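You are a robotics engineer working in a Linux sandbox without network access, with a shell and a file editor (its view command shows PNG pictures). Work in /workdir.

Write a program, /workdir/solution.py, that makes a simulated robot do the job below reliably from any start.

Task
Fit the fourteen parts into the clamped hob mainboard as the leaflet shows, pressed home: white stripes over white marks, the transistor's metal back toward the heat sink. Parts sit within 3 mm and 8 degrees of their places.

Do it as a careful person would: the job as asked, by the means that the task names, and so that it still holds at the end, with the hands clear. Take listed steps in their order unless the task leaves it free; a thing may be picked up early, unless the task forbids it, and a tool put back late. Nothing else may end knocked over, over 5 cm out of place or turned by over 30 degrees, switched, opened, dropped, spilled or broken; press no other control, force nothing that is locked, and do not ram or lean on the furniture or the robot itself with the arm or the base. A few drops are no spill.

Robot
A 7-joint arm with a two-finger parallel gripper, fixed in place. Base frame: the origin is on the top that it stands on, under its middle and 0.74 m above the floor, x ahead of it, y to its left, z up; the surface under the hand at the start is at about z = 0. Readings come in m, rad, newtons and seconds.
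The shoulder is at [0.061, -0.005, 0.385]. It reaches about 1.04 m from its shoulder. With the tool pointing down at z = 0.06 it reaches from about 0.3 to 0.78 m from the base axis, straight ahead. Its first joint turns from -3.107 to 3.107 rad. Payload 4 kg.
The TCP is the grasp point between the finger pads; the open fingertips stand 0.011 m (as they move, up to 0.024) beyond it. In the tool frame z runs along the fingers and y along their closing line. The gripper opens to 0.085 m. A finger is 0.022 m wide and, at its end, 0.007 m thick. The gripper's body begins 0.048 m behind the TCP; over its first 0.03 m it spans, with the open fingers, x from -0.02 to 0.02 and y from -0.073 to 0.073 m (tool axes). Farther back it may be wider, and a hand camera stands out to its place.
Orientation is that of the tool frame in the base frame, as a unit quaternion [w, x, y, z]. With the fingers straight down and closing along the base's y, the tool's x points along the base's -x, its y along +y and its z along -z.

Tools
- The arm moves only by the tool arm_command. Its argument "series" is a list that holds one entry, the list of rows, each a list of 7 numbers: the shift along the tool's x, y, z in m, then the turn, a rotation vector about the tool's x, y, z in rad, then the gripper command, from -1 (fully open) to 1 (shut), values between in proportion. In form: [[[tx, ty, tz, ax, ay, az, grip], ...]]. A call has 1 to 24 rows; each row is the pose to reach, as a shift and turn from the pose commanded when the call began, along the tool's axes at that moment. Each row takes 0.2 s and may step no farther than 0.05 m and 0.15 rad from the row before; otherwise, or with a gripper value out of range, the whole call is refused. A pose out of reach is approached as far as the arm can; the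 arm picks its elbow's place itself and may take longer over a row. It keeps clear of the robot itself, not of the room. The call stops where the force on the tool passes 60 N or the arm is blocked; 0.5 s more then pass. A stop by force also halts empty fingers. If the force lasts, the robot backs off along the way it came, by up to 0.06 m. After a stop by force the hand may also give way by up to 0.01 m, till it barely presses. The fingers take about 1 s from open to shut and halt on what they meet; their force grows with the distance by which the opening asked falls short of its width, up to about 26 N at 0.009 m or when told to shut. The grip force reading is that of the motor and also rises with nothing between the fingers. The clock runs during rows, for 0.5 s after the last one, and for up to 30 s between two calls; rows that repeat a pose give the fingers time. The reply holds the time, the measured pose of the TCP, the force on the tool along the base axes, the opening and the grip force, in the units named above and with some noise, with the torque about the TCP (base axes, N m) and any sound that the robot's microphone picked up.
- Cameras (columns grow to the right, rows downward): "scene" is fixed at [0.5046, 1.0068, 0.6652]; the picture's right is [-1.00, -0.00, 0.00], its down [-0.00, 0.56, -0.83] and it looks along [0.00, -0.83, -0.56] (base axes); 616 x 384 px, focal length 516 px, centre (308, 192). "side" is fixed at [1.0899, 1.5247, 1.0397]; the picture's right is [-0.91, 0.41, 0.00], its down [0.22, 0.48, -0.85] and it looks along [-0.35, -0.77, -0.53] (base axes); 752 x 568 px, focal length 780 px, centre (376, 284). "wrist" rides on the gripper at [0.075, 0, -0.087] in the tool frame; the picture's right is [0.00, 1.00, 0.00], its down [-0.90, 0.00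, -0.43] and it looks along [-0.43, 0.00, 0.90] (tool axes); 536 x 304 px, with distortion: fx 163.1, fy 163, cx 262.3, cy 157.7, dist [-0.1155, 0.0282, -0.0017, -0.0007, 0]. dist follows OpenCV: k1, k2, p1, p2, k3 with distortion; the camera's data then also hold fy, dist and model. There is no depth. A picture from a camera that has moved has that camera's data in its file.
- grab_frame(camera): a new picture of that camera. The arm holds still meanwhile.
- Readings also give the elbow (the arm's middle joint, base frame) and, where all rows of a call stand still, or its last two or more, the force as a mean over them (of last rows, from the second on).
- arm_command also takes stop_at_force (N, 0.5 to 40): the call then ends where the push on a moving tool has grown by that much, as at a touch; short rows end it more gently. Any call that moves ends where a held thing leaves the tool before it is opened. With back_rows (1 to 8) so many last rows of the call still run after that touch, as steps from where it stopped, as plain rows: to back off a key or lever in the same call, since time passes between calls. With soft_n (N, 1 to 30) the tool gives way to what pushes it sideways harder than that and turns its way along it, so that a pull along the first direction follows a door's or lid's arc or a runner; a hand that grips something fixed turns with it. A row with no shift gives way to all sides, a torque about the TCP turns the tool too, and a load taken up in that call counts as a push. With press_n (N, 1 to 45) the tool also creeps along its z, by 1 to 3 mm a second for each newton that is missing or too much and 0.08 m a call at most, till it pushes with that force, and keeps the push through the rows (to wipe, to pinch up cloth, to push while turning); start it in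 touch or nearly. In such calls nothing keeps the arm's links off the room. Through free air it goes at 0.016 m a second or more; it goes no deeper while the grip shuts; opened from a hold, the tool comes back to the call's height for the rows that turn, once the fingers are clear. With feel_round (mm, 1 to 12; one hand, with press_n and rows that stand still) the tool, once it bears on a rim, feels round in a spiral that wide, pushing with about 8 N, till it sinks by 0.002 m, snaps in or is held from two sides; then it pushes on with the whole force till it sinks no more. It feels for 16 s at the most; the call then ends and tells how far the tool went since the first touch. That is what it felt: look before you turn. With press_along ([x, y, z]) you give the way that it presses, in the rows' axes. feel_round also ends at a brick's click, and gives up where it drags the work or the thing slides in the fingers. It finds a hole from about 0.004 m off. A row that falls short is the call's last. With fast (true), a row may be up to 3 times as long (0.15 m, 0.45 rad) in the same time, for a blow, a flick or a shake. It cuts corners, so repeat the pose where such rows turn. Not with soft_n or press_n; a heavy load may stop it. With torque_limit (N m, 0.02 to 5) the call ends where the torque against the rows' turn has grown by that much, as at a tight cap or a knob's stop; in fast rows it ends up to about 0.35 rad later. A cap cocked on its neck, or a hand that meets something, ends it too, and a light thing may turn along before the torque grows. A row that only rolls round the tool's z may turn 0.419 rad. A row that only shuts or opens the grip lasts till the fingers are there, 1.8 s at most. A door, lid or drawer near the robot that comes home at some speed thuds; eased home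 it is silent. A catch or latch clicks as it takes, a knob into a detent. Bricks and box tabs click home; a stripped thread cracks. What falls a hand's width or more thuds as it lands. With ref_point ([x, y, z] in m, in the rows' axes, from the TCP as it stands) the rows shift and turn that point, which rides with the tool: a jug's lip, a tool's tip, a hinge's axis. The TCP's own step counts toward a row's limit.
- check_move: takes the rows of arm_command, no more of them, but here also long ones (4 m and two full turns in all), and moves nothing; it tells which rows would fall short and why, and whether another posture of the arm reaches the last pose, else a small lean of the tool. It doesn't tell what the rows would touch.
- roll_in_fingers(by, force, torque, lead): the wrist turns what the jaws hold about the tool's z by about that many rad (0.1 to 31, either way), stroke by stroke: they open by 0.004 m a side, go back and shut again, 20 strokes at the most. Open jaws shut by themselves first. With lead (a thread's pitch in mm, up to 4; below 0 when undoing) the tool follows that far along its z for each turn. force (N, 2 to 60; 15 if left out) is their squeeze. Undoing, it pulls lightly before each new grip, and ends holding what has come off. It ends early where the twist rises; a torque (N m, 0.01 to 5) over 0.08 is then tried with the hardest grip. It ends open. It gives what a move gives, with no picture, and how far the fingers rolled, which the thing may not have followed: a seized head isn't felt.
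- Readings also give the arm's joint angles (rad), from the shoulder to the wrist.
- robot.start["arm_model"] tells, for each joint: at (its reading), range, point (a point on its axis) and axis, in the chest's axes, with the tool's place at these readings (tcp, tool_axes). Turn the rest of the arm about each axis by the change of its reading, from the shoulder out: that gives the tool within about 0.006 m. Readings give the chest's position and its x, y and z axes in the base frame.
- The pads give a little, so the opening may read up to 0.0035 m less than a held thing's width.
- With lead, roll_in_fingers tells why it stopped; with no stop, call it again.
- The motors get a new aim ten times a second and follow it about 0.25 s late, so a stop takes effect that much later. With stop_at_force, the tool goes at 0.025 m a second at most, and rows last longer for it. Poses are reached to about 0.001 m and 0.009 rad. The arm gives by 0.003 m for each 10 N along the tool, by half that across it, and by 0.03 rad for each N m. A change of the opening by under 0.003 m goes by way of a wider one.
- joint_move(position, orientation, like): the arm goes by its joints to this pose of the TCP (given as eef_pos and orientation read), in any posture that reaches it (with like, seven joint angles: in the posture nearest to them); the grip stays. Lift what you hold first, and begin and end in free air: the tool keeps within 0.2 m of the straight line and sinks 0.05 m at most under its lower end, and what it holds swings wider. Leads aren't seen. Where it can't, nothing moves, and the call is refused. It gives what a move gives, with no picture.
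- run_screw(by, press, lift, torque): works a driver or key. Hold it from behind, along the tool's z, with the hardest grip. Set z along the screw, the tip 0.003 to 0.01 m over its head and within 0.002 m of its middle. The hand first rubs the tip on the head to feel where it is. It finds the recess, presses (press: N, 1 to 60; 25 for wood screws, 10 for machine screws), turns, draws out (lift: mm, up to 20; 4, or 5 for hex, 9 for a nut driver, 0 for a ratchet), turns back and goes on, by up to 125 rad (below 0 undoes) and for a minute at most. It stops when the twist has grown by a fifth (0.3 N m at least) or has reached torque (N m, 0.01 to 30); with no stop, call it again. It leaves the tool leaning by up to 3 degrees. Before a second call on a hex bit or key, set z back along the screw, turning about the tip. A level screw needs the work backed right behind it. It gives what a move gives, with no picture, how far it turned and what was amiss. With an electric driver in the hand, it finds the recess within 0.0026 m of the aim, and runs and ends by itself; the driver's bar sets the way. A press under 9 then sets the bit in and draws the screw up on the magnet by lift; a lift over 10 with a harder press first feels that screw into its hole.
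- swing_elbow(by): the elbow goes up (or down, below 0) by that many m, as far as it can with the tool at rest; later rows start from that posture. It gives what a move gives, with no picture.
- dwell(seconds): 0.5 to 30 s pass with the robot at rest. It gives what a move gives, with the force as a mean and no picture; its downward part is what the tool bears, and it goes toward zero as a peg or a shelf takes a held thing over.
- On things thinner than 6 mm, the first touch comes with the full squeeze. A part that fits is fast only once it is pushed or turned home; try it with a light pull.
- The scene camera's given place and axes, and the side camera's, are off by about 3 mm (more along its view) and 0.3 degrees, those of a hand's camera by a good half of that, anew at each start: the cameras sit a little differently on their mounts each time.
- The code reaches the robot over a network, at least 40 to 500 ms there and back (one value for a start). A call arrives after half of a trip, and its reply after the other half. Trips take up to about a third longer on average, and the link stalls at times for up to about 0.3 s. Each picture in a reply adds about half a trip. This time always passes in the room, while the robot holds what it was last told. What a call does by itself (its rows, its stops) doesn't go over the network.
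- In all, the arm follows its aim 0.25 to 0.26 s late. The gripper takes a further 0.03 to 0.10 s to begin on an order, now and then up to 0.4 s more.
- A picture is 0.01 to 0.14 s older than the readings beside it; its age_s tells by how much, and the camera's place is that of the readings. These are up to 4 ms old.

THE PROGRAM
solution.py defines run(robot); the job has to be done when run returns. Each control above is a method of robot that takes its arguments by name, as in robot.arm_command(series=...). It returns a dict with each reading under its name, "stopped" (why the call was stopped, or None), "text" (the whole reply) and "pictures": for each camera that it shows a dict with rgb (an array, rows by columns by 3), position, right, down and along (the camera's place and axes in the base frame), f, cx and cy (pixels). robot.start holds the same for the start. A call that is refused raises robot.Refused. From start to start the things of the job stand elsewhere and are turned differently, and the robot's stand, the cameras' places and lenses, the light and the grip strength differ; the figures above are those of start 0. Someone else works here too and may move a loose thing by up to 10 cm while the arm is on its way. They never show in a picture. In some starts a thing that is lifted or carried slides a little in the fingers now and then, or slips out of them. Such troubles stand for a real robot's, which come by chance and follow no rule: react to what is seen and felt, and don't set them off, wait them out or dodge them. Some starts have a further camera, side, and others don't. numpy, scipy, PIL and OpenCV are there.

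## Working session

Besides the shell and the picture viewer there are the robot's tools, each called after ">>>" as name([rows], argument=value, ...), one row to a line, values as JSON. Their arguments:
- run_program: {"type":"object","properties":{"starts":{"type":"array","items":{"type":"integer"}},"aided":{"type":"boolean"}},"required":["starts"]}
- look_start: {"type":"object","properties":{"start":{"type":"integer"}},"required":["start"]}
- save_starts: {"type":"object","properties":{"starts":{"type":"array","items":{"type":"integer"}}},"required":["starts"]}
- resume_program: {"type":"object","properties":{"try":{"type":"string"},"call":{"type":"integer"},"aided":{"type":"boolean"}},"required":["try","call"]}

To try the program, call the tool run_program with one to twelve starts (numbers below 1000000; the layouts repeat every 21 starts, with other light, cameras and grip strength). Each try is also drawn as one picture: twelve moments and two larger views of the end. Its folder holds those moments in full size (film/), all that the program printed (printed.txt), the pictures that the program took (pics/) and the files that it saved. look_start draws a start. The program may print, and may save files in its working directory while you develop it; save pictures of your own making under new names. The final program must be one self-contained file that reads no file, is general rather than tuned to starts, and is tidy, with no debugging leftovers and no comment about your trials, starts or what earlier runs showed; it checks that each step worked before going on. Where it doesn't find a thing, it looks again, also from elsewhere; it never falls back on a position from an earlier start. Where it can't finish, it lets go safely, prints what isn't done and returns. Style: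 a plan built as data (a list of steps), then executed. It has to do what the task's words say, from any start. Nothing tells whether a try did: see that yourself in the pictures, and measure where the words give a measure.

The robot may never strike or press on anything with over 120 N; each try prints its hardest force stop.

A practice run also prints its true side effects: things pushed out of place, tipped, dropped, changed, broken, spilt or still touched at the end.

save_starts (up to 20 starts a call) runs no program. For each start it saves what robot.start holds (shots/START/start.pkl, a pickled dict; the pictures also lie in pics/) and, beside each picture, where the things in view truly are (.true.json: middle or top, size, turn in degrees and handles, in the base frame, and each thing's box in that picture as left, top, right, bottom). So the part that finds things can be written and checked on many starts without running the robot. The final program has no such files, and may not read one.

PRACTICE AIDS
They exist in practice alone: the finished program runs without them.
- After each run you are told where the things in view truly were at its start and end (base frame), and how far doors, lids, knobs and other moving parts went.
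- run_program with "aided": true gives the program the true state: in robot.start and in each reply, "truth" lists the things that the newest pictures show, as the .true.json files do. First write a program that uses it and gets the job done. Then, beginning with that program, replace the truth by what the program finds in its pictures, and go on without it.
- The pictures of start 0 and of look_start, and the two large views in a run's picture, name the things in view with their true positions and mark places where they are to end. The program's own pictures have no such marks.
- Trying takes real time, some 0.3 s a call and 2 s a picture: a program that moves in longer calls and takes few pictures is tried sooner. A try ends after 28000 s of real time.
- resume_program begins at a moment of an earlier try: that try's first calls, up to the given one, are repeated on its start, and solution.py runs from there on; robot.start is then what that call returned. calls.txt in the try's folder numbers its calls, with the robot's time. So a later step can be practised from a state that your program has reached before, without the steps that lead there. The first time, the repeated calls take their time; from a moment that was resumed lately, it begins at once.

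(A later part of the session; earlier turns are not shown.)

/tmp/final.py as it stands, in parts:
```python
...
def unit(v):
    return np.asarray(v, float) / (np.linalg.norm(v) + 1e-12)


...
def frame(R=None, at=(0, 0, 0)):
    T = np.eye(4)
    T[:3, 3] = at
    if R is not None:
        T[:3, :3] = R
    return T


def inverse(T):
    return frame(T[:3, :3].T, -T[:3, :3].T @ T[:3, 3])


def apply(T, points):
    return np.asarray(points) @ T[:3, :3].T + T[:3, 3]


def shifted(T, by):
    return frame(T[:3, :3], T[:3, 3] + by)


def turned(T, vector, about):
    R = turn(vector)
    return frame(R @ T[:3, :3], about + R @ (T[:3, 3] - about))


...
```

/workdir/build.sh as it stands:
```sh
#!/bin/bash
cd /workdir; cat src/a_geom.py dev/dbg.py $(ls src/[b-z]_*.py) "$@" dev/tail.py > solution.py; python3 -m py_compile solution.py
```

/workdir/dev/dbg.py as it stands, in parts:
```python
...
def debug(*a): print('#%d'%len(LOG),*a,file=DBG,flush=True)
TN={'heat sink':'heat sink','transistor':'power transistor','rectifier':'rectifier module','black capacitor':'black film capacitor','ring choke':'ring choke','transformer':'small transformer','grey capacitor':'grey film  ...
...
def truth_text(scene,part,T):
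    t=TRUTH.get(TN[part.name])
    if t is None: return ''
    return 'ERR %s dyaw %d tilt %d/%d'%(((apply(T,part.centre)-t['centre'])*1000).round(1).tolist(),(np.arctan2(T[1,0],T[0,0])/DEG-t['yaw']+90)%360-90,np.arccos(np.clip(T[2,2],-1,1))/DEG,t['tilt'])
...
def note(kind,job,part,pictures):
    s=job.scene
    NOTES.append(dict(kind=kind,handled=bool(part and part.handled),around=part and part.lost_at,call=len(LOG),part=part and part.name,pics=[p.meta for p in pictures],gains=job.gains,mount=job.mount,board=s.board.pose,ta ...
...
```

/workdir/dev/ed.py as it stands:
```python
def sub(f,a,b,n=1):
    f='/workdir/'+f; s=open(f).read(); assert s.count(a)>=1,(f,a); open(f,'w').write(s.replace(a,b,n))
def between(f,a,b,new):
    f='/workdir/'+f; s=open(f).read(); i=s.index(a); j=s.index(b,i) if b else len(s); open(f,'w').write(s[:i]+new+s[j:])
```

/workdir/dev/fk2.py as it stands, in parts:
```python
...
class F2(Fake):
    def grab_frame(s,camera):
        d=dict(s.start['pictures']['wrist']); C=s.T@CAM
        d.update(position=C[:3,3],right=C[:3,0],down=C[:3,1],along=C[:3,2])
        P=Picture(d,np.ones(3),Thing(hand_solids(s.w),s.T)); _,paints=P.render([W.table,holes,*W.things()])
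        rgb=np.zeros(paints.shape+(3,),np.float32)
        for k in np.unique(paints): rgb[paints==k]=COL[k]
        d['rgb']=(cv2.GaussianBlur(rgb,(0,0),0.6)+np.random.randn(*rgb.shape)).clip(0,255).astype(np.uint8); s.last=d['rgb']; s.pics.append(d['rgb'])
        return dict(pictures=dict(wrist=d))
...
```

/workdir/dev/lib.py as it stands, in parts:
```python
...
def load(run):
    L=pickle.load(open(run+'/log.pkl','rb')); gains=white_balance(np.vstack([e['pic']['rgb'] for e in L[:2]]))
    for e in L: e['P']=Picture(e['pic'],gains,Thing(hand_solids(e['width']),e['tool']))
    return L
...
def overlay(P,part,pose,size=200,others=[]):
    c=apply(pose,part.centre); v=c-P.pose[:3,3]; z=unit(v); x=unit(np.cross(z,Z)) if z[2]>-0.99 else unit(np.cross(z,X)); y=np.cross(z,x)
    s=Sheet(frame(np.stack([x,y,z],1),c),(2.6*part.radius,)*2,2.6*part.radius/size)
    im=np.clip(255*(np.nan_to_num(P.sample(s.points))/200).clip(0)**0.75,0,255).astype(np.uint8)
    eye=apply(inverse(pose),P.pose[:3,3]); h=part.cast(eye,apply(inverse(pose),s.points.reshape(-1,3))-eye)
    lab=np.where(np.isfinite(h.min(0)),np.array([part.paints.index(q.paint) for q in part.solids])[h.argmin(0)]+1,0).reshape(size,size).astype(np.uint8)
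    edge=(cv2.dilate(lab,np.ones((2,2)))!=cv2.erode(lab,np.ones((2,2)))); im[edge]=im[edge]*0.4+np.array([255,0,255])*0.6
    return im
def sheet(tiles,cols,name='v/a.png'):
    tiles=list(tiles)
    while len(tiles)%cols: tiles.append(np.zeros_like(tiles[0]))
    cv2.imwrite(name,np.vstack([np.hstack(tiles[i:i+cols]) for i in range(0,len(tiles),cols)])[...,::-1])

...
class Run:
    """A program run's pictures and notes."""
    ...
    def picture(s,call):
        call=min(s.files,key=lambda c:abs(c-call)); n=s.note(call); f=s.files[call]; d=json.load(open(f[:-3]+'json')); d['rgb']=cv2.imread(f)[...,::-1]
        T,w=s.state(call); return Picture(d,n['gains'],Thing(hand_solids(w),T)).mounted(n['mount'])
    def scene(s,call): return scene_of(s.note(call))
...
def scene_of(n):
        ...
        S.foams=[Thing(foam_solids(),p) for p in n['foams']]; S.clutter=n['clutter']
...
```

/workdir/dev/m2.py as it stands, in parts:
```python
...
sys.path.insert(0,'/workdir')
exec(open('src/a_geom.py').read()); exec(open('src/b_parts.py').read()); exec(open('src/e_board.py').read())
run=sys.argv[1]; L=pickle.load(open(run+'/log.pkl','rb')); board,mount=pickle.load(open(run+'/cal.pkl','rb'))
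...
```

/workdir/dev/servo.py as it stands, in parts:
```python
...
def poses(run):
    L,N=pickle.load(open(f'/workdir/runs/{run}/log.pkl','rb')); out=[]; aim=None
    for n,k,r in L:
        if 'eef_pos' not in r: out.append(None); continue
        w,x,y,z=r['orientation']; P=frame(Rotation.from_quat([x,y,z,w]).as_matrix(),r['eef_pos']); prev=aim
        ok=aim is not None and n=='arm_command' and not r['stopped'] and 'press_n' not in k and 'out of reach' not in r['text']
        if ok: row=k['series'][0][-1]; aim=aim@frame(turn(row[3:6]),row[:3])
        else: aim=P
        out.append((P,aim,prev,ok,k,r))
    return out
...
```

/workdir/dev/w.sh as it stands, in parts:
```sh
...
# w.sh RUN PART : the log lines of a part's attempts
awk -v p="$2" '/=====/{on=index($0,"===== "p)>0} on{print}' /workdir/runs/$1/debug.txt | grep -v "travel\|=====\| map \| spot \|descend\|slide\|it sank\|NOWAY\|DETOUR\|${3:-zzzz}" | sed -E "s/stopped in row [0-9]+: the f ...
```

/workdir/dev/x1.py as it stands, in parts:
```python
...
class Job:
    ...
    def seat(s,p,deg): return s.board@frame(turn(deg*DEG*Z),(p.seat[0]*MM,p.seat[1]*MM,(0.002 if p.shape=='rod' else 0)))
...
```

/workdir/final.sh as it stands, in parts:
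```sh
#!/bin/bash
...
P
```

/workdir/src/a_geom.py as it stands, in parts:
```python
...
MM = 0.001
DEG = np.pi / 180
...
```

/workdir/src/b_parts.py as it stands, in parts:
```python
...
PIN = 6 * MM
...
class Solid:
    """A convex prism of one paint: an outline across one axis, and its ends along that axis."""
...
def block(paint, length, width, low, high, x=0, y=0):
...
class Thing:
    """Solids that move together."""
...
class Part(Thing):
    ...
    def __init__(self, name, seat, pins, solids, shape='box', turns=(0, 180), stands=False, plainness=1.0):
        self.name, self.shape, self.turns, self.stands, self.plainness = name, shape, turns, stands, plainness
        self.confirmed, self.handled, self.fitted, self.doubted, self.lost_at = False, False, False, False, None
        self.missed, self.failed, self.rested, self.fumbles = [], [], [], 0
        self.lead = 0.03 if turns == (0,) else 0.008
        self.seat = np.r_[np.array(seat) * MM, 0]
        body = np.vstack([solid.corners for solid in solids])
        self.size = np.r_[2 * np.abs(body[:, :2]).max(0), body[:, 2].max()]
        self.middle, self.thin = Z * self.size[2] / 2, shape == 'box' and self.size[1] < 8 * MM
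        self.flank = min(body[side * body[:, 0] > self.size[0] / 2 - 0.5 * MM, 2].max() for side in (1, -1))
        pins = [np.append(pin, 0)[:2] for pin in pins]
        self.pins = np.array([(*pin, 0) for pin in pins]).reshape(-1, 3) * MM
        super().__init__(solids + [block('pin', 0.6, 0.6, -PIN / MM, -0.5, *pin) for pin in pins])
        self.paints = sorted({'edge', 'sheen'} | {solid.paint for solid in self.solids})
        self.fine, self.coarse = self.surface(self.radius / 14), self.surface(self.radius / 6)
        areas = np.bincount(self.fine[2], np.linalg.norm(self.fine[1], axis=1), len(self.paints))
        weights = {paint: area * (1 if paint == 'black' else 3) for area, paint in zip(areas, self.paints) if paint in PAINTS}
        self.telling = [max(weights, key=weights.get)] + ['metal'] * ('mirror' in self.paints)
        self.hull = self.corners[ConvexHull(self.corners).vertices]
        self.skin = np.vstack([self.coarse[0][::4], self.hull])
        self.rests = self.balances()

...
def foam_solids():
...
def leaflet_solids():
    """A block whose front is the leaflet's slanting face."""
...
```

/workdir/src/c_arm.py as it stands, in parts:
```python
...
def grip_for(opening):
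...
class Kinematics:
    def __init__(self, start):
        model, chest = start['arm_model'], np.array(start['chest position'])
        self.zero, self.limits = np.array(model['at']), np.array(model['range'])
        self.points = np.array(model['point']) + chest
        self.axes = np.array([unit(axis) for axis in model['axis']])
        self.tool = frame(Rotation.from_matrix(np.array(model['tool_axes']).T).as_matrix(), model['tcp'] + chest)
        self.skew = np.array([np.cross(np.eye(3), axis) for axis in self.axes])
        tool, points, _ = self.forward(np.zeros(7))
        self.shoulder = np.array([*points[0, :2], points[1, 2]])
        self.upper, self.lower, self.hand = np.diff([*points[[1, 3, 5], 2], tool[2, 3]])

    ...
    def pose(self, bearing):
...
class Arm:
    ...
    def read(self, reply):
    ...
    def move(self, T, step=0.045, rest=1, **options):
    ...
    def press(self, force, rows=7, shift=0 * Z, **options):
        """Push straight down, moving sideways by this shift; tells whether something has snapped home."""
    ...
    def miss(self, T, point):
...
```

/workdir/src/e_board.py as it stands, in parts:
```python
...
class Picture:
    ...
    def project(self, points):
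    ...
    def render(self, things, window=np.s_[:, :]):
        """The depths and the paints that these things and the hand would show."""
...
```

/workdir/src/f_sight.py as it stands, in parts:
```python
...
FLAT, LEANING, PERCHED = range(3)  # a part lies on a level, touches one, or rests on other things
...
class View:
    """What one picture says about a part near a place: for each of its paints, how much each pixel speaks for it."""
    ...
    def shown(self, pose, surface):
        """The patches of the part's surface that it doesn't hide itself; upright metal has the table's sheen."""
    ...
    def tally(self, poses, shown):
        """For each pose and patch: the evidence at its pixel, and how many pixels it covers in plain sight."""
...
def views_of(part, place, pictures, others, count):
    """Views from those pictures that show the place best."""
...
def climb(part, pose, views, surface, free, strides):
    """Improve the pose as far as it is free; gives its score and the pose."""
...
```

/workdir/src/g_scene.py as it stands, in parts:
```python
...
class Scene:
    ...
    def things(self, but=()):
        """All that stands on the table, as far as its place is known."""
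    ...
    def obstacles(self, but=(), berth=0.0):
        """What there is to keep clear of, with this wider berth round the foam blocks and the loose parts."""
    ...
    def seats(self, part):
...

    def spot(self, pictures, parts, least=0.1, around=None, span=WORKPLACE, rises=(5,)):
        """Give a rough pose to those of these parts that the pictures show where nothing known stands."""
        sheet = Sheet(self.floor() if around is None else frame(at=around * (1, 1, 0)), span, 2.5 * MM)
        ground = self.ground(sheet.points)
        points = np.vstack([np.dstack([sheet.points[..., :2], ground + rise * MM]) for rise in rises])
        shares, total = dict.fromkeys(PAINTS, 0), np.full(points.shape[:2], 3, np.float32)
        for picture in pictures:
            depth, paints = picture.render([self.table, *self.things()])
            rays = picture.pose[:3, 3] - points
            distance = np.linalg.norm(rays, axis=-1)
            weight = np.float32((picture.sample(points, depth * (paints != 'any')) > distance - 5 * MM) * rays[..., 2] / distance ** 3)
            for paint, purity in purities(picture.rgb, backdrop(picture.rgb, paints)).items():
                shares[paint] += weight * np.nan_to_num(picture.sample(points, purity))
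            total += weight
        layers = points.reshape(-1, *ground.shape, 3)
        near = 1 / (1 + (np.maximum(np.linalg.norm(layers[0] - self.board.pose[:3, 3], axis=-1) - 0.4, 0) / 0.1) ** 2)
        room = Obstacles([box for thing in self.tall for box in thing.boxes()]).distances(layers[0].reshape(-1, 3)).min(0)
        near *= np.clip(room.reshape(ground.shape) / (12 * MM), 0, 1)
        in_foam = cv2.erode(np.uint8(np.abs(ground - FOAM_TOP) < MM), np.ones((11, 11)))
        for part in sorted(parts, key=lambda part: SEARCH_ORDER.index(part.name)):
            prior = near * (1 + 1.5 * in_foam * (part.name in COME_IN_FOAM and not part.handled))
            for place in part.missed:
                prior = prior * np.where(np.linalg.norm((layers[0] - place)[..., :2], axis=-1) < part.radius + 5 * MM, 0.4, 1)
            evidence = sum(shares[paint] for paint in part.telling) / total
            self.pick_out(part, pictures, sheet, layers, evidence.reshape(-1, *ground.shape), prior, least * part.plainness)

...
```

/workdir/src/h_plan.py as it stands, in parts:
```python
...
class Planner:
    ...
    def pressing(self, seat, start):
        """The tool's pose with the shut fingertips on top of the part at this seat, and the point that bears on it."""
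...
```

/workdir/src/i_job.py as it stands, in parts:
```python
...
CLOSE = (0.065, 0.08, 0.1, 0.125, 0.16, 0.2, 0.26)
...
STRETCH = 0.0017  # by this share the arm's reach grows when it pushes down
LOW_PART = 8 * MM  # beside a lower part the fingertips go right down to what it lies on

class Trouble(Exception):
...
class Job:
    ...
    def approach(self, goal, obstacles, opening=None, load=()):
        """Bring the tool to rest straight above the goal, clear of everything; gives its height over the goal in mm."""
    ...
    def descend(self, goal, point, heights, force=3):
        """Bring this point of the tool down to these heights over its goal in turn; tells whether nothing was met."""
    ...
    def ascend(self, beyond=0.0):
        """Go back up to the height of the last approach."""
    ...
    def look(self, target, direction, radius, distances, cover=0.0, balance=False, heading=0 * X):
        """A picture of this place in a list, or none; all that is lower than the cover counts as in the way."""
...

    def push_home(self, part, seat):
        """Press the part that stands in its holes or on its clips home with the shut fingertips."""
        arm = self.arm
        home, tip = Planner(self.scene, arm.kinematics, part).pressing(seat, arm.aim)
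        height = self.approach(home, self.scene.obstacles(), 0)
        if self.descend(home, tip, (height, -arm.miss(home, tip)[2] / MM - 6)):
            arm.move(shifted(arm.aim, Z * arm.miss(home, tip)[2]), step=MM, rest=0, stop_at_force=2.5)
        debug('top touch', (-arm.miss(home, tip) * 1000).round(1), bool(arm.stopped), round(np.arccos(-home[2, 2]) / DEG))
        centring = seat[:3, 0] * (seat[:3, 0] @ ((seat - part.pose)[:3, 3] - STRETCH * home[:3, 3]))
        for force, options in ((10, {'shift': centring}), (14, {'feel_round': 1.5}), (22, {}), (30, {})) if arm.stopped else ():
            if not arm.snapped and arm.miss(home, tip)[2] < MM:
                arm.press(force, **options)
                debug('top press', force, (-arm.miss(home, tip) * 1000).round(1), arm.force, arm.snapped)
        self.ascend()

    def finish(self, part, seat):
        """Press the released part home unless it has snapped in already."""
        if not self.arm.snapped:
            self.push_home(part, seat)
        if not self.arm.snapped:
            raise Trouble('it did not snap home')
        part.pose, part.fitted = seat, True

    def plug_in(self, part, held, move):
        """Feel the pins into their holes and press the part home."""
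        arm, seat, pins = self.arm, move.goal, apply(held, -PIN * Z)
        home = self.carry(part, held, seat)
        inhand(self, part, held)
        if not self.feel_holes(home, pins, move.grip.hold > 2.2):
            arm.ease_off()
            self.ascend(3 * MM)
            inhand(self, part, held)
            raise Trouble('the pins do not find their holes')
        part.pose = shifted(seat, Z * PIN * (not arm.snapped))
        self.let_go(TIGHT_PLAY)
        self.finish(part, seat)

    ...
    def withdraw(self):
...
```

```bash
cd /workdir && cat > dev/mkres.py <<'E'
# python3 dev/mkres.py BODYFILE RUN.. : dev build that restores the job's last state of these runs and runs BODYFILE's body(job)
import sys,pickle,base64,subprocess
states=[]
for run in sys.argv[2:]:
    L,N=pickle.load(open(f'/workdir/runs/{run}/log.pkl','rb')); n=dict(N[-1]); n.pop('truth'); n['pos']=[r for _,_,r in L if 'eef_pos' in r][-1]['eef_pos']; states.append(n); print(run,len(L))
open('/tmp/res_part.py','w').write('''
import base64
STATES=pickle.loads(base64.b64decode(%r))
def run(robot):
    n=min(STATES,key=lambda n:np.linalg.norm(np.subtract(n['pos'],robot.start['eef_pos'])))
    if 'wrist' not in robot.start.get('pictures',{}): robot.start['pictures']=robot.grab_frame(camera='wrist')['pictures']
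    if 'arm_model' not in robot.start: robot.start['arm_model']=%r
    job=Job(robot); S=job.scene; job.gains,job.mount,job.surveys=n['gains'],n['mount'],1; job.arm.grip=grip_for(job.arm.width)
    S.board.pose=n['board']; S.table=Thing([Solid('table',n['table'][0]/MM,-30,0)],n['table'][1])
    S.foams=[Thing(foam_solids(),p) for p in n['foams']]; S.clutter=n['clutter']
    S.tall[1:]=[Thing([block('any',3000,100,0,900,y=n['wall'][1]/MM)],n['tall'][1]),Thing(leaflet_solids(),n['tall'][2])]
    for p in S.parts: p.pose,p.fitted=shifted(S.seats(p)[0],2*MM*Z*(p.shape=='rod')),True
    body(job)
'''%(base64.b64encode(pickle.dumps(states)),pickle.load(open('/workdir/shots/0/start.pkl','rb'))['arm_model'])+open(sys.argv[1]).read())
subprocess.run(['/workdir/build.sh','/tmp/res_part.py'])
E
cat > /tmp/body1.py <<'E'
def body(job):
    S=job.scene; arm=job.arm
    for rnd in range(2):
        for part in S.parts[-2:]:
            pics=[]
            for d in (Z,0.8*Z-S.board.pose[:3,1],0.8*Z+S.board.pose[:3,1],0.3*Z-S.board.pose[:3,1]):
                pics+=job.look(apply(part.pose,part.middle),d,part.radius,CLOSE)
            note('lean',job,part,pics); debug('lean',part.name,len(pics),TRUTH[TN[part.name]])
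        for part in S.parts[-2:] if rnd==0 else ():
            t=TRUTH[TN[part.name]]; seat=part.pose; u=seat[:3,0]
            off=np.sign((t['centre']-apply(seat,part.centre))@u)*t['tilt']*DEG*(part.size[2]+PIN)
            shift=-off*u if t['tilt']>3 else 2.5*MM*u*(1 if part.name[0]=='p' else -1)
            home, tip = Planner(S, arm.kinematics, part).pressing(shifted(seat,off*u), arm.aim)
            height = job.approach(home, S.obstacles(), 0)
            if job.descend(home, tip, (height, 4)):
                arm.move(shifted(arm.aim, -7*MM*Z), step=MM, rest=0, stop_at_force=2.5)
            debug('touch',part.name,arm.miss(home,tip)@seat[:3,:3]*1000,TRUTH[TN[part.name]]['tilt'],shift@u*1000)
            arm.press(8); debug('p',arm.miss(home,tip)@seat[:3,:3]*1000,arm.force@seat[:3,:3],TRUTH[TN[part.name]]['tilt'])
            for _ in range(3):
                arm.press(8,5,shift/2.5); debug('d',arm.miss(home,tip)@seat[:3,:3]*1000,arm.force@seat[:3,:3],TRUTH[TN[part.name]]['tilt'])
            job.ascend(); debug('up',TRUTH[TN[part.name]]['tilt'])
E
python3 dev/mkres.py /tmp/body1.py 025_start109 025_start122 024_start90; for r in 025_start109 025_start122 024_start90; do tail -n 1 runs/$r/calls.txt | cut -c1-100; done
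```

```text
025_start109 875
025_start122 700
024_start90 655
875 1841.7 s arm_command
700 1641.1 s arm_command
655 1408.2 s arm_command
```

>>> resume_program(try="025_start109", call=875, aided=true)

```text
start 109: the program ran to its end; ended at 1990 s after 74 calls; force stops 0; side effects: none; picture: runs/026_start109/film.png
truly, at the start (base frame, m): heat sink middle [0.462, -0.403, 0.019], turned 10.0 degrees; power transistor middle [0.525, -0.275, 0.022], turned -176.0 degrees; rectifier module middle [0.001, -0.231, 0.021], turned 177.0 degrees; ring choke middle [0.286, -0.101, 0.008], turned -146.0 degrees; black film capacitor middle [0.331, -0.393, 0.009], turned 42.0 degrees; control card middle [-0.021, -0.28, 0.025], turned 177.0 degrees; grey film capacitor middle [0.423, -0.073, 0.01], turned 46.0 degrees; small transformer middle [0.354, -0.067, 0.014], turned 100.0 degrees; ceramic fuse middle [0.089, -0.358, 0.003], turned 78.0 degrees; yellow film capacitor middle [0.173, -0.381, 0.007], turned -46.0 degrees; white relay middle [0.07, -0.331, 0.008], turned 5.0 degrees; blue can capacitor middle [-0.135, -0.336, 0.007], turned -120.0 degrees; purple can capacitor middle [0.598, -0.375, 0.006], turned 143.0 degrees; buzzer middle [-0.185, -0.179, 0.01], turned 144.0 degrees
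truly, at the end (base frame, m): heat sink middle [0.286, -0.324, 0.034], turned 180.0 degrees; power transistor middle [0.312, -0.305, 0.028], turned 180.0 degrees; rectifier module middle [0.266, -0.305, 0.027], turned 180.0 degrees; ring choke middle [0.206, -0.324, 0.035], turned 180.0 degrees; black film capacitor middle [0.15, -0.324, 0.031], turned 0.0 degrees; control card middle [0.288, -0.276, 0.031], turned 180.0 degrees; grey film capacitor middle [0.21, -0.282, 0.033], turned 180.0 degrees; small transformer middle [0.152, -0.282, 0.029], turned 0.0 degrees; ceramic fuse middle [0.313, -0.24, 0.027], turned 180.0 degrees; yellow film capacitor middle [0.264, -0.24, 0.028], turned 180.0 degrees; white relay middle [0.226, -0.24, 0.025], turned 180.0 degrees; blue can capacitor middle [0.194, -0.24, 0.03], turned 180.0 degrees; purple can capacitor middle [0.166, -0.24, 0.028], turned -180.0 degrees; buzzer middle [0.137, -0.24, 0.024], turned 180.0 degrees; pink parts block middle [0.463, -0.28, 0.007], turned -176.0 degrees; pink parts block middle [-0.003, -0.23, 0.012], turned 178.0 degrees
cpu 10 wall 50 calls 74
```

```bash
cd /workdir && grep -v travel runs/026_start109/debug.txt | sed -E "s/\{'name.*'centre': //; s/'size.*'yaw'/yaw/" | cut -c1-150
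cat > /tmp/ln.py <<'E'
exec(open('/workdir/dev/lib.py').read())
tiles=[]
for run in sys.argv[1:]:
  R=Run(run)
  for n in R.N:
    if n['kind']!='lean': continue
    S=scene_of(n); part=[p for p in S.parts if p.name==n['part']][0]; t=n['truth'][TN[part.name]]; seat=part.pose
    pics=[R.picture(m[0]) for m in n['pics']]
    views=[View(p,part,apply(seat,part.middle),[S.table,*S.things([part])]) for p in pics]
    angles=np.arange(-14,14.1,0.5); poses=np.array([seat@turned(frame(),a*DEG*Y,-PIN*Z) for a in angles])
    sc=[np.einsum('kn,kn->k',*v.tally(poses,v.shown(seat,part.fine))) for v in views]
    _,free=climb(part,seat,views,part.fine,PERCHED,(1,1,0.7,0.5,0.3,0.3)); F=inverse(seat)@free
    print(run[-8:],part.name,'true',t['tilt'],((t['centre']-apply(seat,part.centre))@seat[:3,:3]*1000).round(1),'per view',[angles[s.argmax()] for s in sc],'all',angles[sum(sc).argmax()],'free',(F[:2,2]/DEG).round(1),(F[:3,3]*1000).round(1),[round(np.linalg.norm(v.eye-seat[:3,3]),2) for v in views])
    tiles+=[overlay(p,part,seat) for p in pics]
sheet(tiles[:32],8)
E
python3 /tmp/ln.py 026_start109
```

```text
#15 lean purple can 4 [0.164, -0.24, 0.028], yaw: -180.0, 'tilt': 8, 'foot_top_z': [0.014, 0.042]}
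#28 lean blue can 4 [0.194, -0.24, 0.03], yaw: 180.0, 'tilt': 1, 'foot_top_z': [0.014, 0.045]}
#34 touch purple can [ 1.3544  0.1531 -0.9041] 6 -3.7838738183237064
#35 p [ 0.9476 -0.7197 -0.3154] [-0.9998 -0.5104  7.09  ] 8
#36 d [ 2.7476 -0.819   0.0846] [-1.3298 -0.4305  7.84  ] 5
#37 d [ 3.8193 -0.8824  0.2902] [-0.2597 -0.7501  8.21  ] 4
#38 d [ 4.4941 -0.4407  0.0965] [ 1.0303 -0.8096  8.39  ] 3
#39 up 1
#44 touch blue can [ 1.1076  0.8617 -0.1193] 1 -2.5
#45 p [1.1639 0.5881 0.2582] [ 0.02 -0.02  7.18] 0
#46 d [1.2597 0.4238 0.2693] [ 1.4801 -0.2994  8.84  ] 1
#47 d [1.3598 0.3238 0.2693] [ 1.4401 -0.3594  8.19  ] 1
#48 d [1.6636 0.8241 0.1692] [2.4799 0.341  7.25  ] 2
#49 up 1
#62 lean purple can 4 [0.166, -0.24, 0.028], yaw: -180.0, 'tilt': 1, 'foot_top_z': [0.014, 0.041]}
#74 lean blue can 4 [0.194, -0.24, 0.03], yaw: 180.0, 'tilt': 1, 'foot_top_z': [0.014, 0.045]}
start109 purple can true 8 [ 2.6 -0.4  0.5] per view [-14.0, 8.0, -14.0, 9.5] all 8.5 free [8.1 4.1] [ 0.9 -0.8  0.5] [0.17, 0.07, 0.17, 0.11]
start109 blue can true 1 [ 0.6 -0.5  0.5] per view [-14.0, -0.5, -14.0, 0.0] all 0.0 free [0.8 4.4] [-0.3 -1.4  0.1] [0.17, 0.09, 0.14, 0.08]
start109 purple can true 1 [ 0.6 -0.4  0.5] per view [-14.0, 1.0, -14.0, 1.0] all 1.0 free [0.8 4.5] [ 0.1 -1.1  0.1] [0.17, 0.08, 0.17, 0.1]
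start109 blue can true 1 [ 0.6 -0.5  0.5] per view [-14.0, 0.0, -14.0, -14.0] all 0.0 free [0.5 1. ] [-0.4 -0.8 -0.2] [0.17, 0.09, 0.14, 0.14]
```

View /workdir/v/a.png

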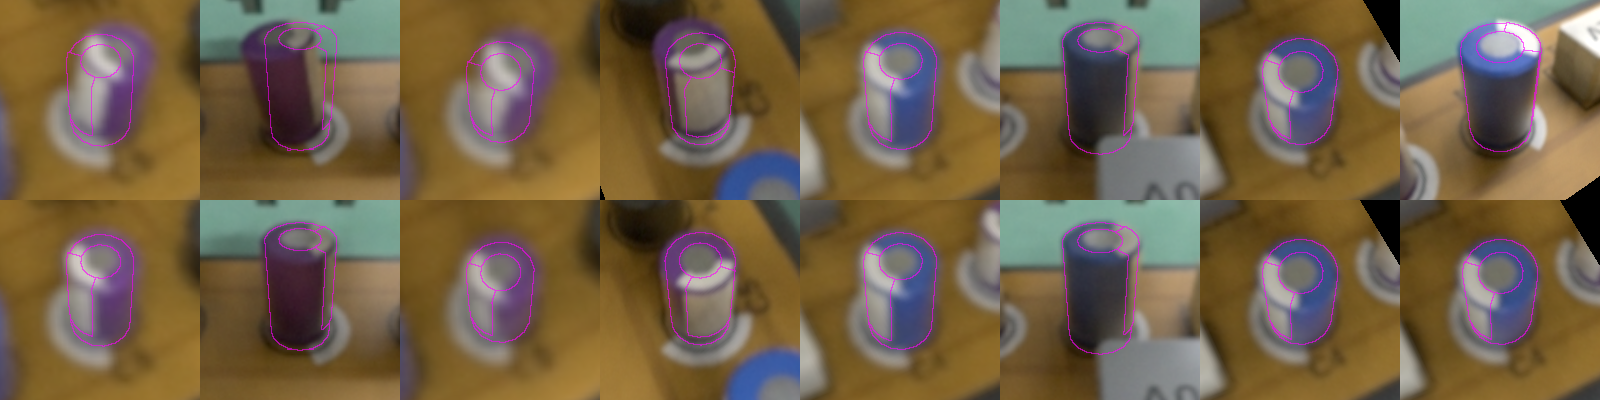

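```bash
cd /workdir && cat >> /tmp/ln.py <<'E'
if len(sys.argv)==2:
  for v,s,p in zip(views,sc,pics):
    print(s[::7].round(0), p.project(apply(seat,part.middle)).round(), v.depth.min(), v.depth.max(), np.unique(p.render([S.table,*S.things([part])],v.window)[1],return_counts=True), v.eye)
E
python3 /tmp/ln.py 026_start109 | tail -4
```

```text
[0. 0. 0. 0. 0. 0. 0. 0. 0.] [171.  79.] 0.04361724 0.22146516 (array(['any', 'black', 'grey', 'orange', 'print', 'red'], dtype='<U6'), array([6978,  397, 1304, 1244,  153,  374])) [ 0.2344 -0.1663  0.1684]
[-577. -549. -440. -252.  -66. -279. -380. -426. -478.] [260. 135.] 0.037056275 0.3663861 (array(['any', 'black', 'grey', 'orange', 'print', 'purple', 'red', 'shade', 'slate', 'table', 'white', 'yellow'], dtype='<U6'), array([2128,  276, 4898, 9009, 1389,  710,   35,   28,  510, 8575, 2225,   52])) [ 0.1937 -0.3052  0.0835]
[0. 0. 0. 0. 0. 0. 0. 0. 0.] [197.  46.] 0.029688613 0.049279075 (array(['any'], dtype='<U6'), array([15168])) [ 0.2164 -0.1995  0.1503]
[0. 0. 0. 0. 0. 0. 0. 0. 0.] [197.  46.] 0.029688613 0.049279075 (array(['any'], dtype='<U6'), array([15168])) [ 0.2164 -0.1995  0.1503]
```

```bash
cd /workdir && ls runs/026_start109/pics | head -4; python3 - <<'E'
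import pickle
L,N=pickle.load(open('runs/026_start109/log.pkl','rb')); print(sum(n=='grab_frame' for n,k,r in L))
import glob; print(len(glob.glob('runs/026_start109/pics/*_wrist.png')))
E
python3 - <<'E'
exec(open('dev/ed.py').read())
sub('src/g_scene.py','''    def spot(self, pictures''','''    def lean(self, part, pictures):
        """The angle by which the fitted part leans along its row of pins, or None if the pictures don't show it."""
        views = views_of(part, apply(part.pose, part.middle), pictures, [self.table, *self.things([part])], 3)
        angles = np.arange(-16, 17) * DEG
        poses = np.array([part.pose @ turned(frame(), angle * Y, -PIN * Z) for angle in angles])
        scores = sum(np.einsum('kn,kn->k', *view.tally(poses, view.shown(part.pose, part.fine))) for view in views)
        return angles[np.argmax(scores)] if np.ptp(scores) else None

    def spot(self, pictures''',1)
between('src/i_job.py','    def push_home(self','    def finish(self','''    def touch_top(self, part, pose):
        """Lower the shut fingertips onto the part at or over this pose; gives the tool's pose for it and the point that bears."""
        arm = self.arm
        home, tip = Planner(self.scene, arm.kinematics, part).pressing(pose, arm.aim)
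        height = self.approach(home, self.scene.obstacles(), 0)
        if self.descend(home, tip, (height, -arm.miss(home, tip)[2] / MM - 6)):
            arm.move(shifted(arm.aim, Z * arm.miss(home, tip)[2]), step=MM, rest=0, stop_at_force=2.5)
        debug('top touch', (-arm.miss(home, tip) * 1000).round(1), bool(arm.stopped), round(np.arccos(-home[2, 2]) / DEG))
        return home, tip

    def push_home(self, part, seat):
        """Press the part that stands in its holes or on its clips home with the shut fingertips."""
        arm = self.arm
        home, tip = self.touch_top(part, seat)
        centring = seat[:3, 0] * (seat[:3, 0] @ ((seat - part.pose)[:3, 3] - STRETCH * home[:3, 3]))
        for force, options in ((10, {'shift': centring}), (14, {'feel_round': 1.5}), (22, {}), (30, {})) if arm.stopped else ():
            if not arm.snapped and arm.miss(home, tip)[2] < MM:
                arm.press(force, **options)
                debug('top press', force, (-arm.miss(home, tip) * 1000).round(1), arm.force, arm.snapped)
        self.ascend()

    def straighten(self, part):
        """A slim can may lean in its holes; as long as it does, bear on its top and draw that back."""
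        arm, seat = self.arm, part.pose
        for tries_left in (3, 2, 1, 0) if part.fitted else ():
            lean = self.scene.lean(part, [picture for side in (1, -1, 0) for picture in
                                          self.look(apply(seat, part.middle), 0.8 * Z + side * seat[:3, 1], part.radius, CLOSE)])
            debug('LEAN', part.name, lean and round(lean / DEG), truth_text(self.scene, part, seat))
            if lean is not None and abs(lean) < (UPRIGHT if tries_left else TOLERATED_LEAN):
                return
            if lean is None or not tries_left:
                raise Trouble(f'the {part.name} is not seen to stand upright')
            offset = seat[:3, 0] * lean * (part.size[2] + PIN)
            home, tip = self.touch_top(part, shifted(seat, offset - 2 * MM * Z))
            goal = shifted(home, -offset - 0.7 * MM * unit(offset))
            for _ in range(5 * bool(arm.stopped)):
                arm.press(8, 5, seat[:3, 0] * np.clip(arm.miss(goal, tip) @ seat[:3, 0], -2 * MM, 2 * MM))
                debug('  draw', (arm.miss(goal, tip) @ seat[:3, :3] * 1000).round(1), (arm.force @ seat[:3, :3]).round(1), truth_text(self.scene, part, seat))
            self.ascend()

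''')
sub('src/i_job.py','move.grip.hold > 2.2):',"move.grip.hold > 2.2 and part.shape != 'can'):",1)
sub('src/i_job.py','''LOW_PART =''','''UPRIGHT = 3.5 * DEG
TOLERATED_LEAN = 8 * DEG
LOW_PART =''',1)
s=open('src/i_job.py').read()
s=s[:s.index('def run(robot):')]+'''def run(robot):
    job = Job(robot)
    parts = job.scene.parts
    plan = [  # each step with the part that it acts on; one that resists gets a second turn after the others
        (job.find_board,), (job.map_table,), (job.measure_board,), (job.survey,),
        *[(job.fit, part) for part in parts + parts],
        *[(job.straighten, part) for part in parts if part.slim],
    ]
    for action, *arguments in plan:
        try:
            action(*arguments)
        except Exception as trouble:
            print(f'Not done: {trouble}')
            debug('NOT DONE', trouble, '' if isinstance(trouble, Trouble) else traceback.format_exc())
            if not arguments:
                break
    job.withdraw()
    missing = [part.name for part in parts if not part.fitted]
    print('Not fitted: ' + ', '.join(missing) if missing else 'All fourteen parts are fitted.')
'''
open('src/i_job.py','w').write(s)
sub('src/b_parts.py','''        self.flank =''','''        self.slim = shape == 'can' and self.size[2] > self.size[0]
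        self.flank =''',1)
E
cat dev/ed.py; grep -n "def finish\|def push_home\|def touch_top" src/i_job.py
cat > /tmp/body2.py <<'E'
def body(job):
    for p in job.scene.parts:
        if p.slim: job.straighten(p)
    job.withdraw()
E
python3 dev/mkres.py /tmp/body2.py 025_start109 025_start122 024_start90
```

```text
1000_wrist.json
1000_wrist.png
1003_wrist.json
1003_wrist.png
17
17
def sub(f,a,b,n=1):
    f='/workdir/'+f; s=open(f).read(); assert s.count(a)>=1,(f,a); open(f,'w').write(s.replace(a,b,n))
def between(f,a,b,new):
    f='/workdir/'+f; s=open(f).read(); i=s.index(a); j=s.index(b,i) if b else len(s); open(f,'w').write(s[:i]+new+s[j:])
372:    def touch_top(self, part, pose):
382:    def push_home(self, part, seat):
412:    def finish(self, part, seat):
025_start109 875
025_start122 700
024_start90 655
```

>>> resume_program(try="025_start109", call=875, aided=true)

```text
start 109: the program ran to its end; ended at 1922 s after 44 calls; force stops 0; side effects: none; picture: runs/027_start109/film.png
truly, at the start (base frame, m): heat sink middle [0.462, -0.403, 0.019], turned 10.0 degrees; power transistor middle [0.525, -0.275, 0.022], turned -176.0 degrees; rectifier module middle [0.001, -0.231, 0.021], turned 177.0 degrees; ring choke middle [0.286, -0.101, 0.008], turned -146.0 degrees; black film capacitor middle [0.331, -0.393, 0.009], turned 42.0 degrees; control card middle [-0.021, -0.28, 0.025], turned 177.0 degrees; grey film capacitor middle [0.423, -0.073, 0.01], turned 46.0 degrees; small transformer middle [0.354, -0.067, 0.014], turned 100.0 degrees; ceramic fuse middle [0.089, -0.358, 0.003], turned 78.0 degrees; yellow film capacitor middle [0.173, -0.381, 0.007], turned -46.0 degrees; white relay middle [0.07, -0.331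, 0.008], turned 5.0 degrees; blue can capacitor middle [-0.135, -0.336, 0.007], turned -120.0 degrees; purple can capacitor middle [0.598, -0.375, 0.006], turned 143.0 degrees; buzzer middle [-0.185, -0.179, 0.01], turned 144.0 degrees
truly, at the end (base frame, m): heat sink middle [0.286, -0.324, 0.034], turned 180.0 degrees; power transistor middle [0.312, -0.305, 0.028], turned 180.0 degrees; rectifier module middle [0.266, -0.305, 0.027], turned 180.0 degrees; ring choke middle [0.206, -0.324, 0.035], turned 180.0 degrees; black film capacitor middle [0.15, -0.324, 0.031], turned 0.0 degrees; control card middle [0.288, -0.276, 0.031], turned 180.0 degrees; grey film capacitor middle [0.21, -0.282, 0.033], turned 180.0 degrees; small transformer middle [0.152, -0.282, 0.029], turned 0.0 degrees; ceramic fuse middle [0.313, -0.24, 0.027], turned 180.0 degrees; yellow film capacitor middle [0.264, -0.24, 0.028], turned 180.0 degrees; white relay middle [0.226, -0.24, 0.025], turned 180.0 degrees; blue can capacitor middle [0.194, -0.24, 0.03], turned 180.0 degrees; purple can capacitor middle [0.166, -0.24, 0.027], turned -180.0 degrees; buzzer middle [0.137, -0.24, 0.024], turned 180.0 degrees; pink parts block middle [-0.003, -0.23, 0.012], turned 178.0 degrees; pink parts block middle [0.463, -0.28, 0.007], turned -176.0 degrees
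cpu 6 wall 27 calls 44
```

>>> resume_program(try="025_start122", call=700, aided=true)

```text
start 122: the program ran to its end; ended at 1691 s after 23 calls; force stops 0; side effects: none; picture: runs/028_start122/film.png
truly, at the start (base frame, m): heat sink middle [0.385, -0.503, 0.019], turned -90.0 degrees; power transistor middle [0.397, -0.327, 0.022], turned 180.0 degrees; rectifier module middle [-0.188, -0.324, 0.021], turned 179.0 degrees; ring choke middle [0.182, -0.22, 0.008], turned 131.0 degrees; black film capacitor middle [-0.031, -0.46, 0.009], turned 57.0 degrees; control card middle [-0.209, -0.373, 0.025], turned 179.0 degrees; grey film capacitor middle [0.14, -0.459, 0.01], turned 141.0 degrees; small transformer middle [0.347, -0.138, 0.014], turned -112.0 degrees; ceramic fuse middle [0.093, -0.207, 0.003], turned 8.0 degrees; yellow film capacitor middle [0.093, -0.448, 0.007], turned -178.0 degrees; white relay middle [-0.072, -0.348, 0.008], turned -37.0 degrees; blue can capacitor middle [-0.218, -0.457, 0.007], turned 44.0 degrees; purple can capacitor middle [0.265, -0.44, 0.006], turned 157.0 degrees; buzzer middle [-0.326, -0.448, 0.01], turned 177.0 degrees; leaflet middle [0.08, -0.588, 0.133], turned 180.0 degrees; pink parts block middle [-0.193, -0.324, 0.012], turned 179.0 degrees
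truly, at the end (base frame, m): heat sink middle [0.136, -0.374, 0.033], turned 0.0 degrees; power transistor middle [0.162, -0.355, 0.028], turned -180.0 degrees; rectifier module middle [0.116, -0.355, 0.028], turned 180.0 degrees; ring choke middle [0.056, -0.374, 0.035], turned 0.0 degrees; black film capacitor middle [0.0, -0.374, 0.032], turned 180.0 degrees; control card middle [0.138, -0.326, 0.032], turned 180.0 degrees; grey film capacitor middle [0.06, -0.332, 0.033], turned 0.0 degrees; small transformer middle [0.002, -0.332, 0.028], turned 180.0 degrees; ceramic fuse middle [0.161, -0.29, 0.027], turned 0.0 degrees; yellow film capacitor middle [0.114, -0.29, 0.028], turned 180.0 degrees; white relay middle [0.076, -0.29, 0.025], turned 180.0 degrees; blue can capacitor middle [0.045, -0.29, 0.03], turned -180.0 degrees; purple can capacitor middle [0.016, -0.29, 0.028], turned 180.0 degrees; buzzer middle [-0.013, -0.29, 0.024], turned 180.0 degrees; pink parts block middle [0.335, -0.327, 0.007], turned 180.0 degrees; pink parts block middle [-0.193, -0.323, 0.012], turned 179.0 degrees
cpu 5 wall 17 calls 23
```

```bash
cd /workdir; grep -hv travel runs/027_*/debug.txt runs/028_*/debug.txt | cut -c1-150
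```

```text
#11 LEAN purple can 8 ERR [2.6, -0.4, -0.5] dyaw 0 tilt 0/8
#15 top touch [0.7 0.9 2.9] True 16
#16   draw [-1.1 -0.4 -1.7] [-0.9 -0.6  7.3] ERR [1.6, 0.6, -0.5] dyaw 0 tilt 0/4
#17   draw [-0.7 -0.1 -1.6] [-0.6 -0.7  8.1] ERR [0.6, 0.6, 0.5] dyaw 0 tilt 0/3
#18   draw [-0.3 -0.1 -1.7] [ 0.4 -1.2  8. ] ERR [0.6, 0.6, 0.5] dyaw 0 tilt 0/3
#19   draw [-0.3 -0.1 -1.7] [ 0.2 -0.8  8.6] ERR [0.6, 0.6, 0.5] dyaw 0 tilt 0/3
#20   draw [ 0.1  0.1 -1.7] [ 1.  -0.9  7.8] ERR [0.6, -0.4, 0.5] dyaw 0 tilt 0/2
#32 LEAN purple can 1 ERR [0.6, -0.4, 0.5] dyaw 0 tilt 0/0
#43 LEAN blue can 0.0 ERR [0.6, -0.5, -0.5] dyaw 0 tilt 0/1
#11 LEAN purple can 0.0 ERR [-0.0, 0.5, -0.5] dyaw 0 tilt 0/1
#22 LEAN blue can -3 ERR [-1.0, 0.5, -0.4] dyaw 0 tilt 0/5
```

```bash
cd /workdir && sed -i 's/^UPRIGHT = 3.5 \* DEG/UPRIGHT = 2.5 * DEG/' src/i_job.py && ./final.sh /tmp/final.py && (python3 -m pyflakes /tmp/final.py 2>&1 | head); python3 - <<'E'
import ast,re,collections
s=open('/tmp/final.py').read(); t=ast.parse(s)
words=collections.Counter(n.id if isinstance(n,ast.Name) else n.attr for n in ast.walk(t) if isinstance(n,(ast.Name,ast.Attribute)) and isinstance(n.ctx,ast.Load))
for n in ast.walk(t):
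    if isinstance(n,(ast.FunctionDef,ast.ClassDef)) and not words[n.name] and not n.name.startswith('__'): print('unused def',n.name)
    if isinstance(n,ast.Attribute) and isinstance(n.ctx,ast.Store) and not words[n.attr]: print('unused attr',n.attr,n.lineno)
    if isinstance(n,(ast.Import,ast.ImportFrom)):
        for a in n.names:
            if not words[a.asname or a.name]: print('unused import',a.name)
    if isinstance(n,ast.FunctionDef):
        loads={m.id for m in ast.walk(n) if isinstance(m,ast.Name) and isinstance(m.ctx,ast.Load)}
        st={m.id for m in ast.walk(n) if isinstance(m,ast.Name) and isinstance(m.ctx,ast.Store)}|{a.arg for a in n.args.args}
        u=st-loads-{'_','self'}
        if u: print('unused local',n.name,u)
for n in t.body:
    if isinstance(n,ast.Assign):
        for m in ast.walk(n.targets[0]):
            if isinstance(m,ast.Name) and not words[m.id]: print('unused const',m.id)
for i,l in enumerate(s.split('\n')):
    if len(l)>140: print(i+1,len(l),l.strip())
E
sed -n '1,/what things look like/p' /tmp/final.py
```

```text
2265 lines; longest 155 ; over 140: 10
python3.13: No module named pyflakes
unused def wrap
unused def run
267 151 [block('black', 16, 3.6, 0, 21, y=-0.7), block('mirror', 15.5, 1.4, 0, 20.9, y=1.8), block('ridge', 15, 0.6, 20, 21, y=1.8)], turns=(0,)),
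885 142 likely = np.maximum(likely, near(paint, 4) * (unknown if paint in ('any', 'mirror', 'print', 'smooth') else likeness(colours, paint)))
1210 151 self.foams = [Thing(foam_solids(), pose) for vote, pose in find_rectangles(pink, self.floor(FOAM_TOP), WORKPLACE, FOAM_SIZE, 3) if vote > 0.55]
1211 141 vote, foot = find_rectangles(covered, self.floor() @ frame(at=0.25 * Y), (1.0, 0.5), LEAFLET_FOOT, 1, np.arange(-30, 31, 5) * DEG)[0]
1543 150 grip = best_grip(part, axes, [(shifted(pose, GRAZE), around, PLAY, 1.5 * MM), (seat, self.obstacles, TIGHT_PLAY, 0.6 * MM)], 1.1 * MM)
1564 150 ends = [-Z] * int(part.shape == 'can' or not self.topples(up) and (up[2] < -0.6 or abs(up[0]) > 0.6)) + [Z] * int(part.stands and up[2] > 0.6)
1582 142 return part.shape in ('box', 'ring') and abs(up[1]) < 0.6 and up[2] < 0.25 and part.size[1] < 0.5 * np.abs(up * (1, 0, 1)) @ part.size
1627 149 cost = (np.linalg.norm(points - self.scene.seats(self.part)[0][:3, 3], axis=1) + 0.3 * np.linalg.norm(points - self.part.pose[:3, 3], axis=1)
1640 155 groups = [self.edges()] if rest.around is FOAM_EDGE else [[frame(turn(yaw * DEG * Z), spot) for yaw in range(0, 360, 30)] for spot in self.spots()]
1674 141 places = [(shifted(source, GRAZE * clear / (1.5 * MM)), self.obstacles, play, clear), (rest.pose, rest.around, PLAY, MM)]
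"""Fits the fourteen parts into the clamped hob mainboard, in the leaflet's order.

The hand camera finds the board, what stands round it and the parts, by matching models of them to its pictures.
A part is looked at from close by, laid down anew until it can be gripped for its seat, felt into its holes and
pressed until it is heard to snap home. The plan is the list of steps in run(), at the end of this file.
"""
import collections
import functools
import itertools
from dataclasses import dataclass, replace

import cv2
import numpy as np
from scipy.optimize import least_squares
from scipy.spatial import ConvexHull
from scipy.spatial.transform import Rotation

MM = 0.001
DEG = np.pi / 180
X, Y, Z = np.eye(3)


# ---------------------------------------------------------------- geometry

def unit(v):
    return np.asarray(v, float) / (np.linalg.norm(v) + 1e-12)


def turn(vector):
    return cv2.Rodrigues(np.asarray(vector, float))[0]


def turn_vector(R):
    return Rotation.from_matrix(R).as_rotvec()


def wrap(angle):
    return (angle + np.pi) % (2 * np.pi) - np.pi


def frame(R=None, at=(0, 0, 0)):
    T = np.eye(4)
    T[:3, 3] = at
    if R is not None:
        T[:3, :3] = R
    return T


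def inverse(T):
    return frame(T[:3, :3].T, -T[:3, :3].T @ T[:3, 3])


def apply(T, points):
    return np.asarray(points) @ T[:3, :3].T + T[:3, 3]


def shifted(T, by):
    return frame(T[:3, :3], T[:3, 3] + by)


def turned(T, vector, about):
    R = turn(vector)
    return frame(R @ T[:3, :3], about + R @ (T[:3, 3] - about))


def gap(A, B):
    """Distance and angle between two poses."""
    return np.linalg.norm(A[:3, 3] - B[:3, 3]), np.linalg.norm(turn_vector(A[:3, :3].T @ B[:3, :3]))


def between(A, B, s):
    R = A[:3, :3] @ turn(s * turn_vector(A[:3, :3].T @ B[:3, :3]))
    return frame(R, A[:3, 3] + s * (B[:3, 3] - A[:3, 3]))


def line(start, end, step=0.045, angle=0.13):
    """Poses in even steps after the start, up to the end."""
    distance, turning = gap(start, end)
    count = max(1, int(np.ceil(max(distance / step, turning / angle))))
    return [between(start, end, (k + 1) / count) for k in range(count)]


def swing(a, b):
    """The smallest rotation that takes direction a to direction b."""
    axis = np.cross(a, b)
    angle = np.arctan2(np.linalg.norm(axis), np.dot(a, b))
    return turn(angle * unit(axis if angle < 3.1415 else np.cross(a, X if abs(a[0]) < 0.9 else Y)))


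def lattice(*axes):
    return np.array(list(itertools.product(*axes)), float)


def box_skin(low, high, step):
    """Points on the surface of a box."""
    points = lattice(*[np.linspace(a, b, int(np.ceil((b - a) / step)) + 1) for a, b in zip(low, high)])
    return points[(np.isclose(points, low) | np.isclose(points, high)).any(1)]


def tube_skin(radius, heights, count=14):
    angles = np.arange(count) * 2 * np.pi / count
    return np.array([[radius * np.cos(a), radius * np.sin(a), z] for z in heights for a in angles])


# ---------------------------------------------------------------- what things look like, in mm
```

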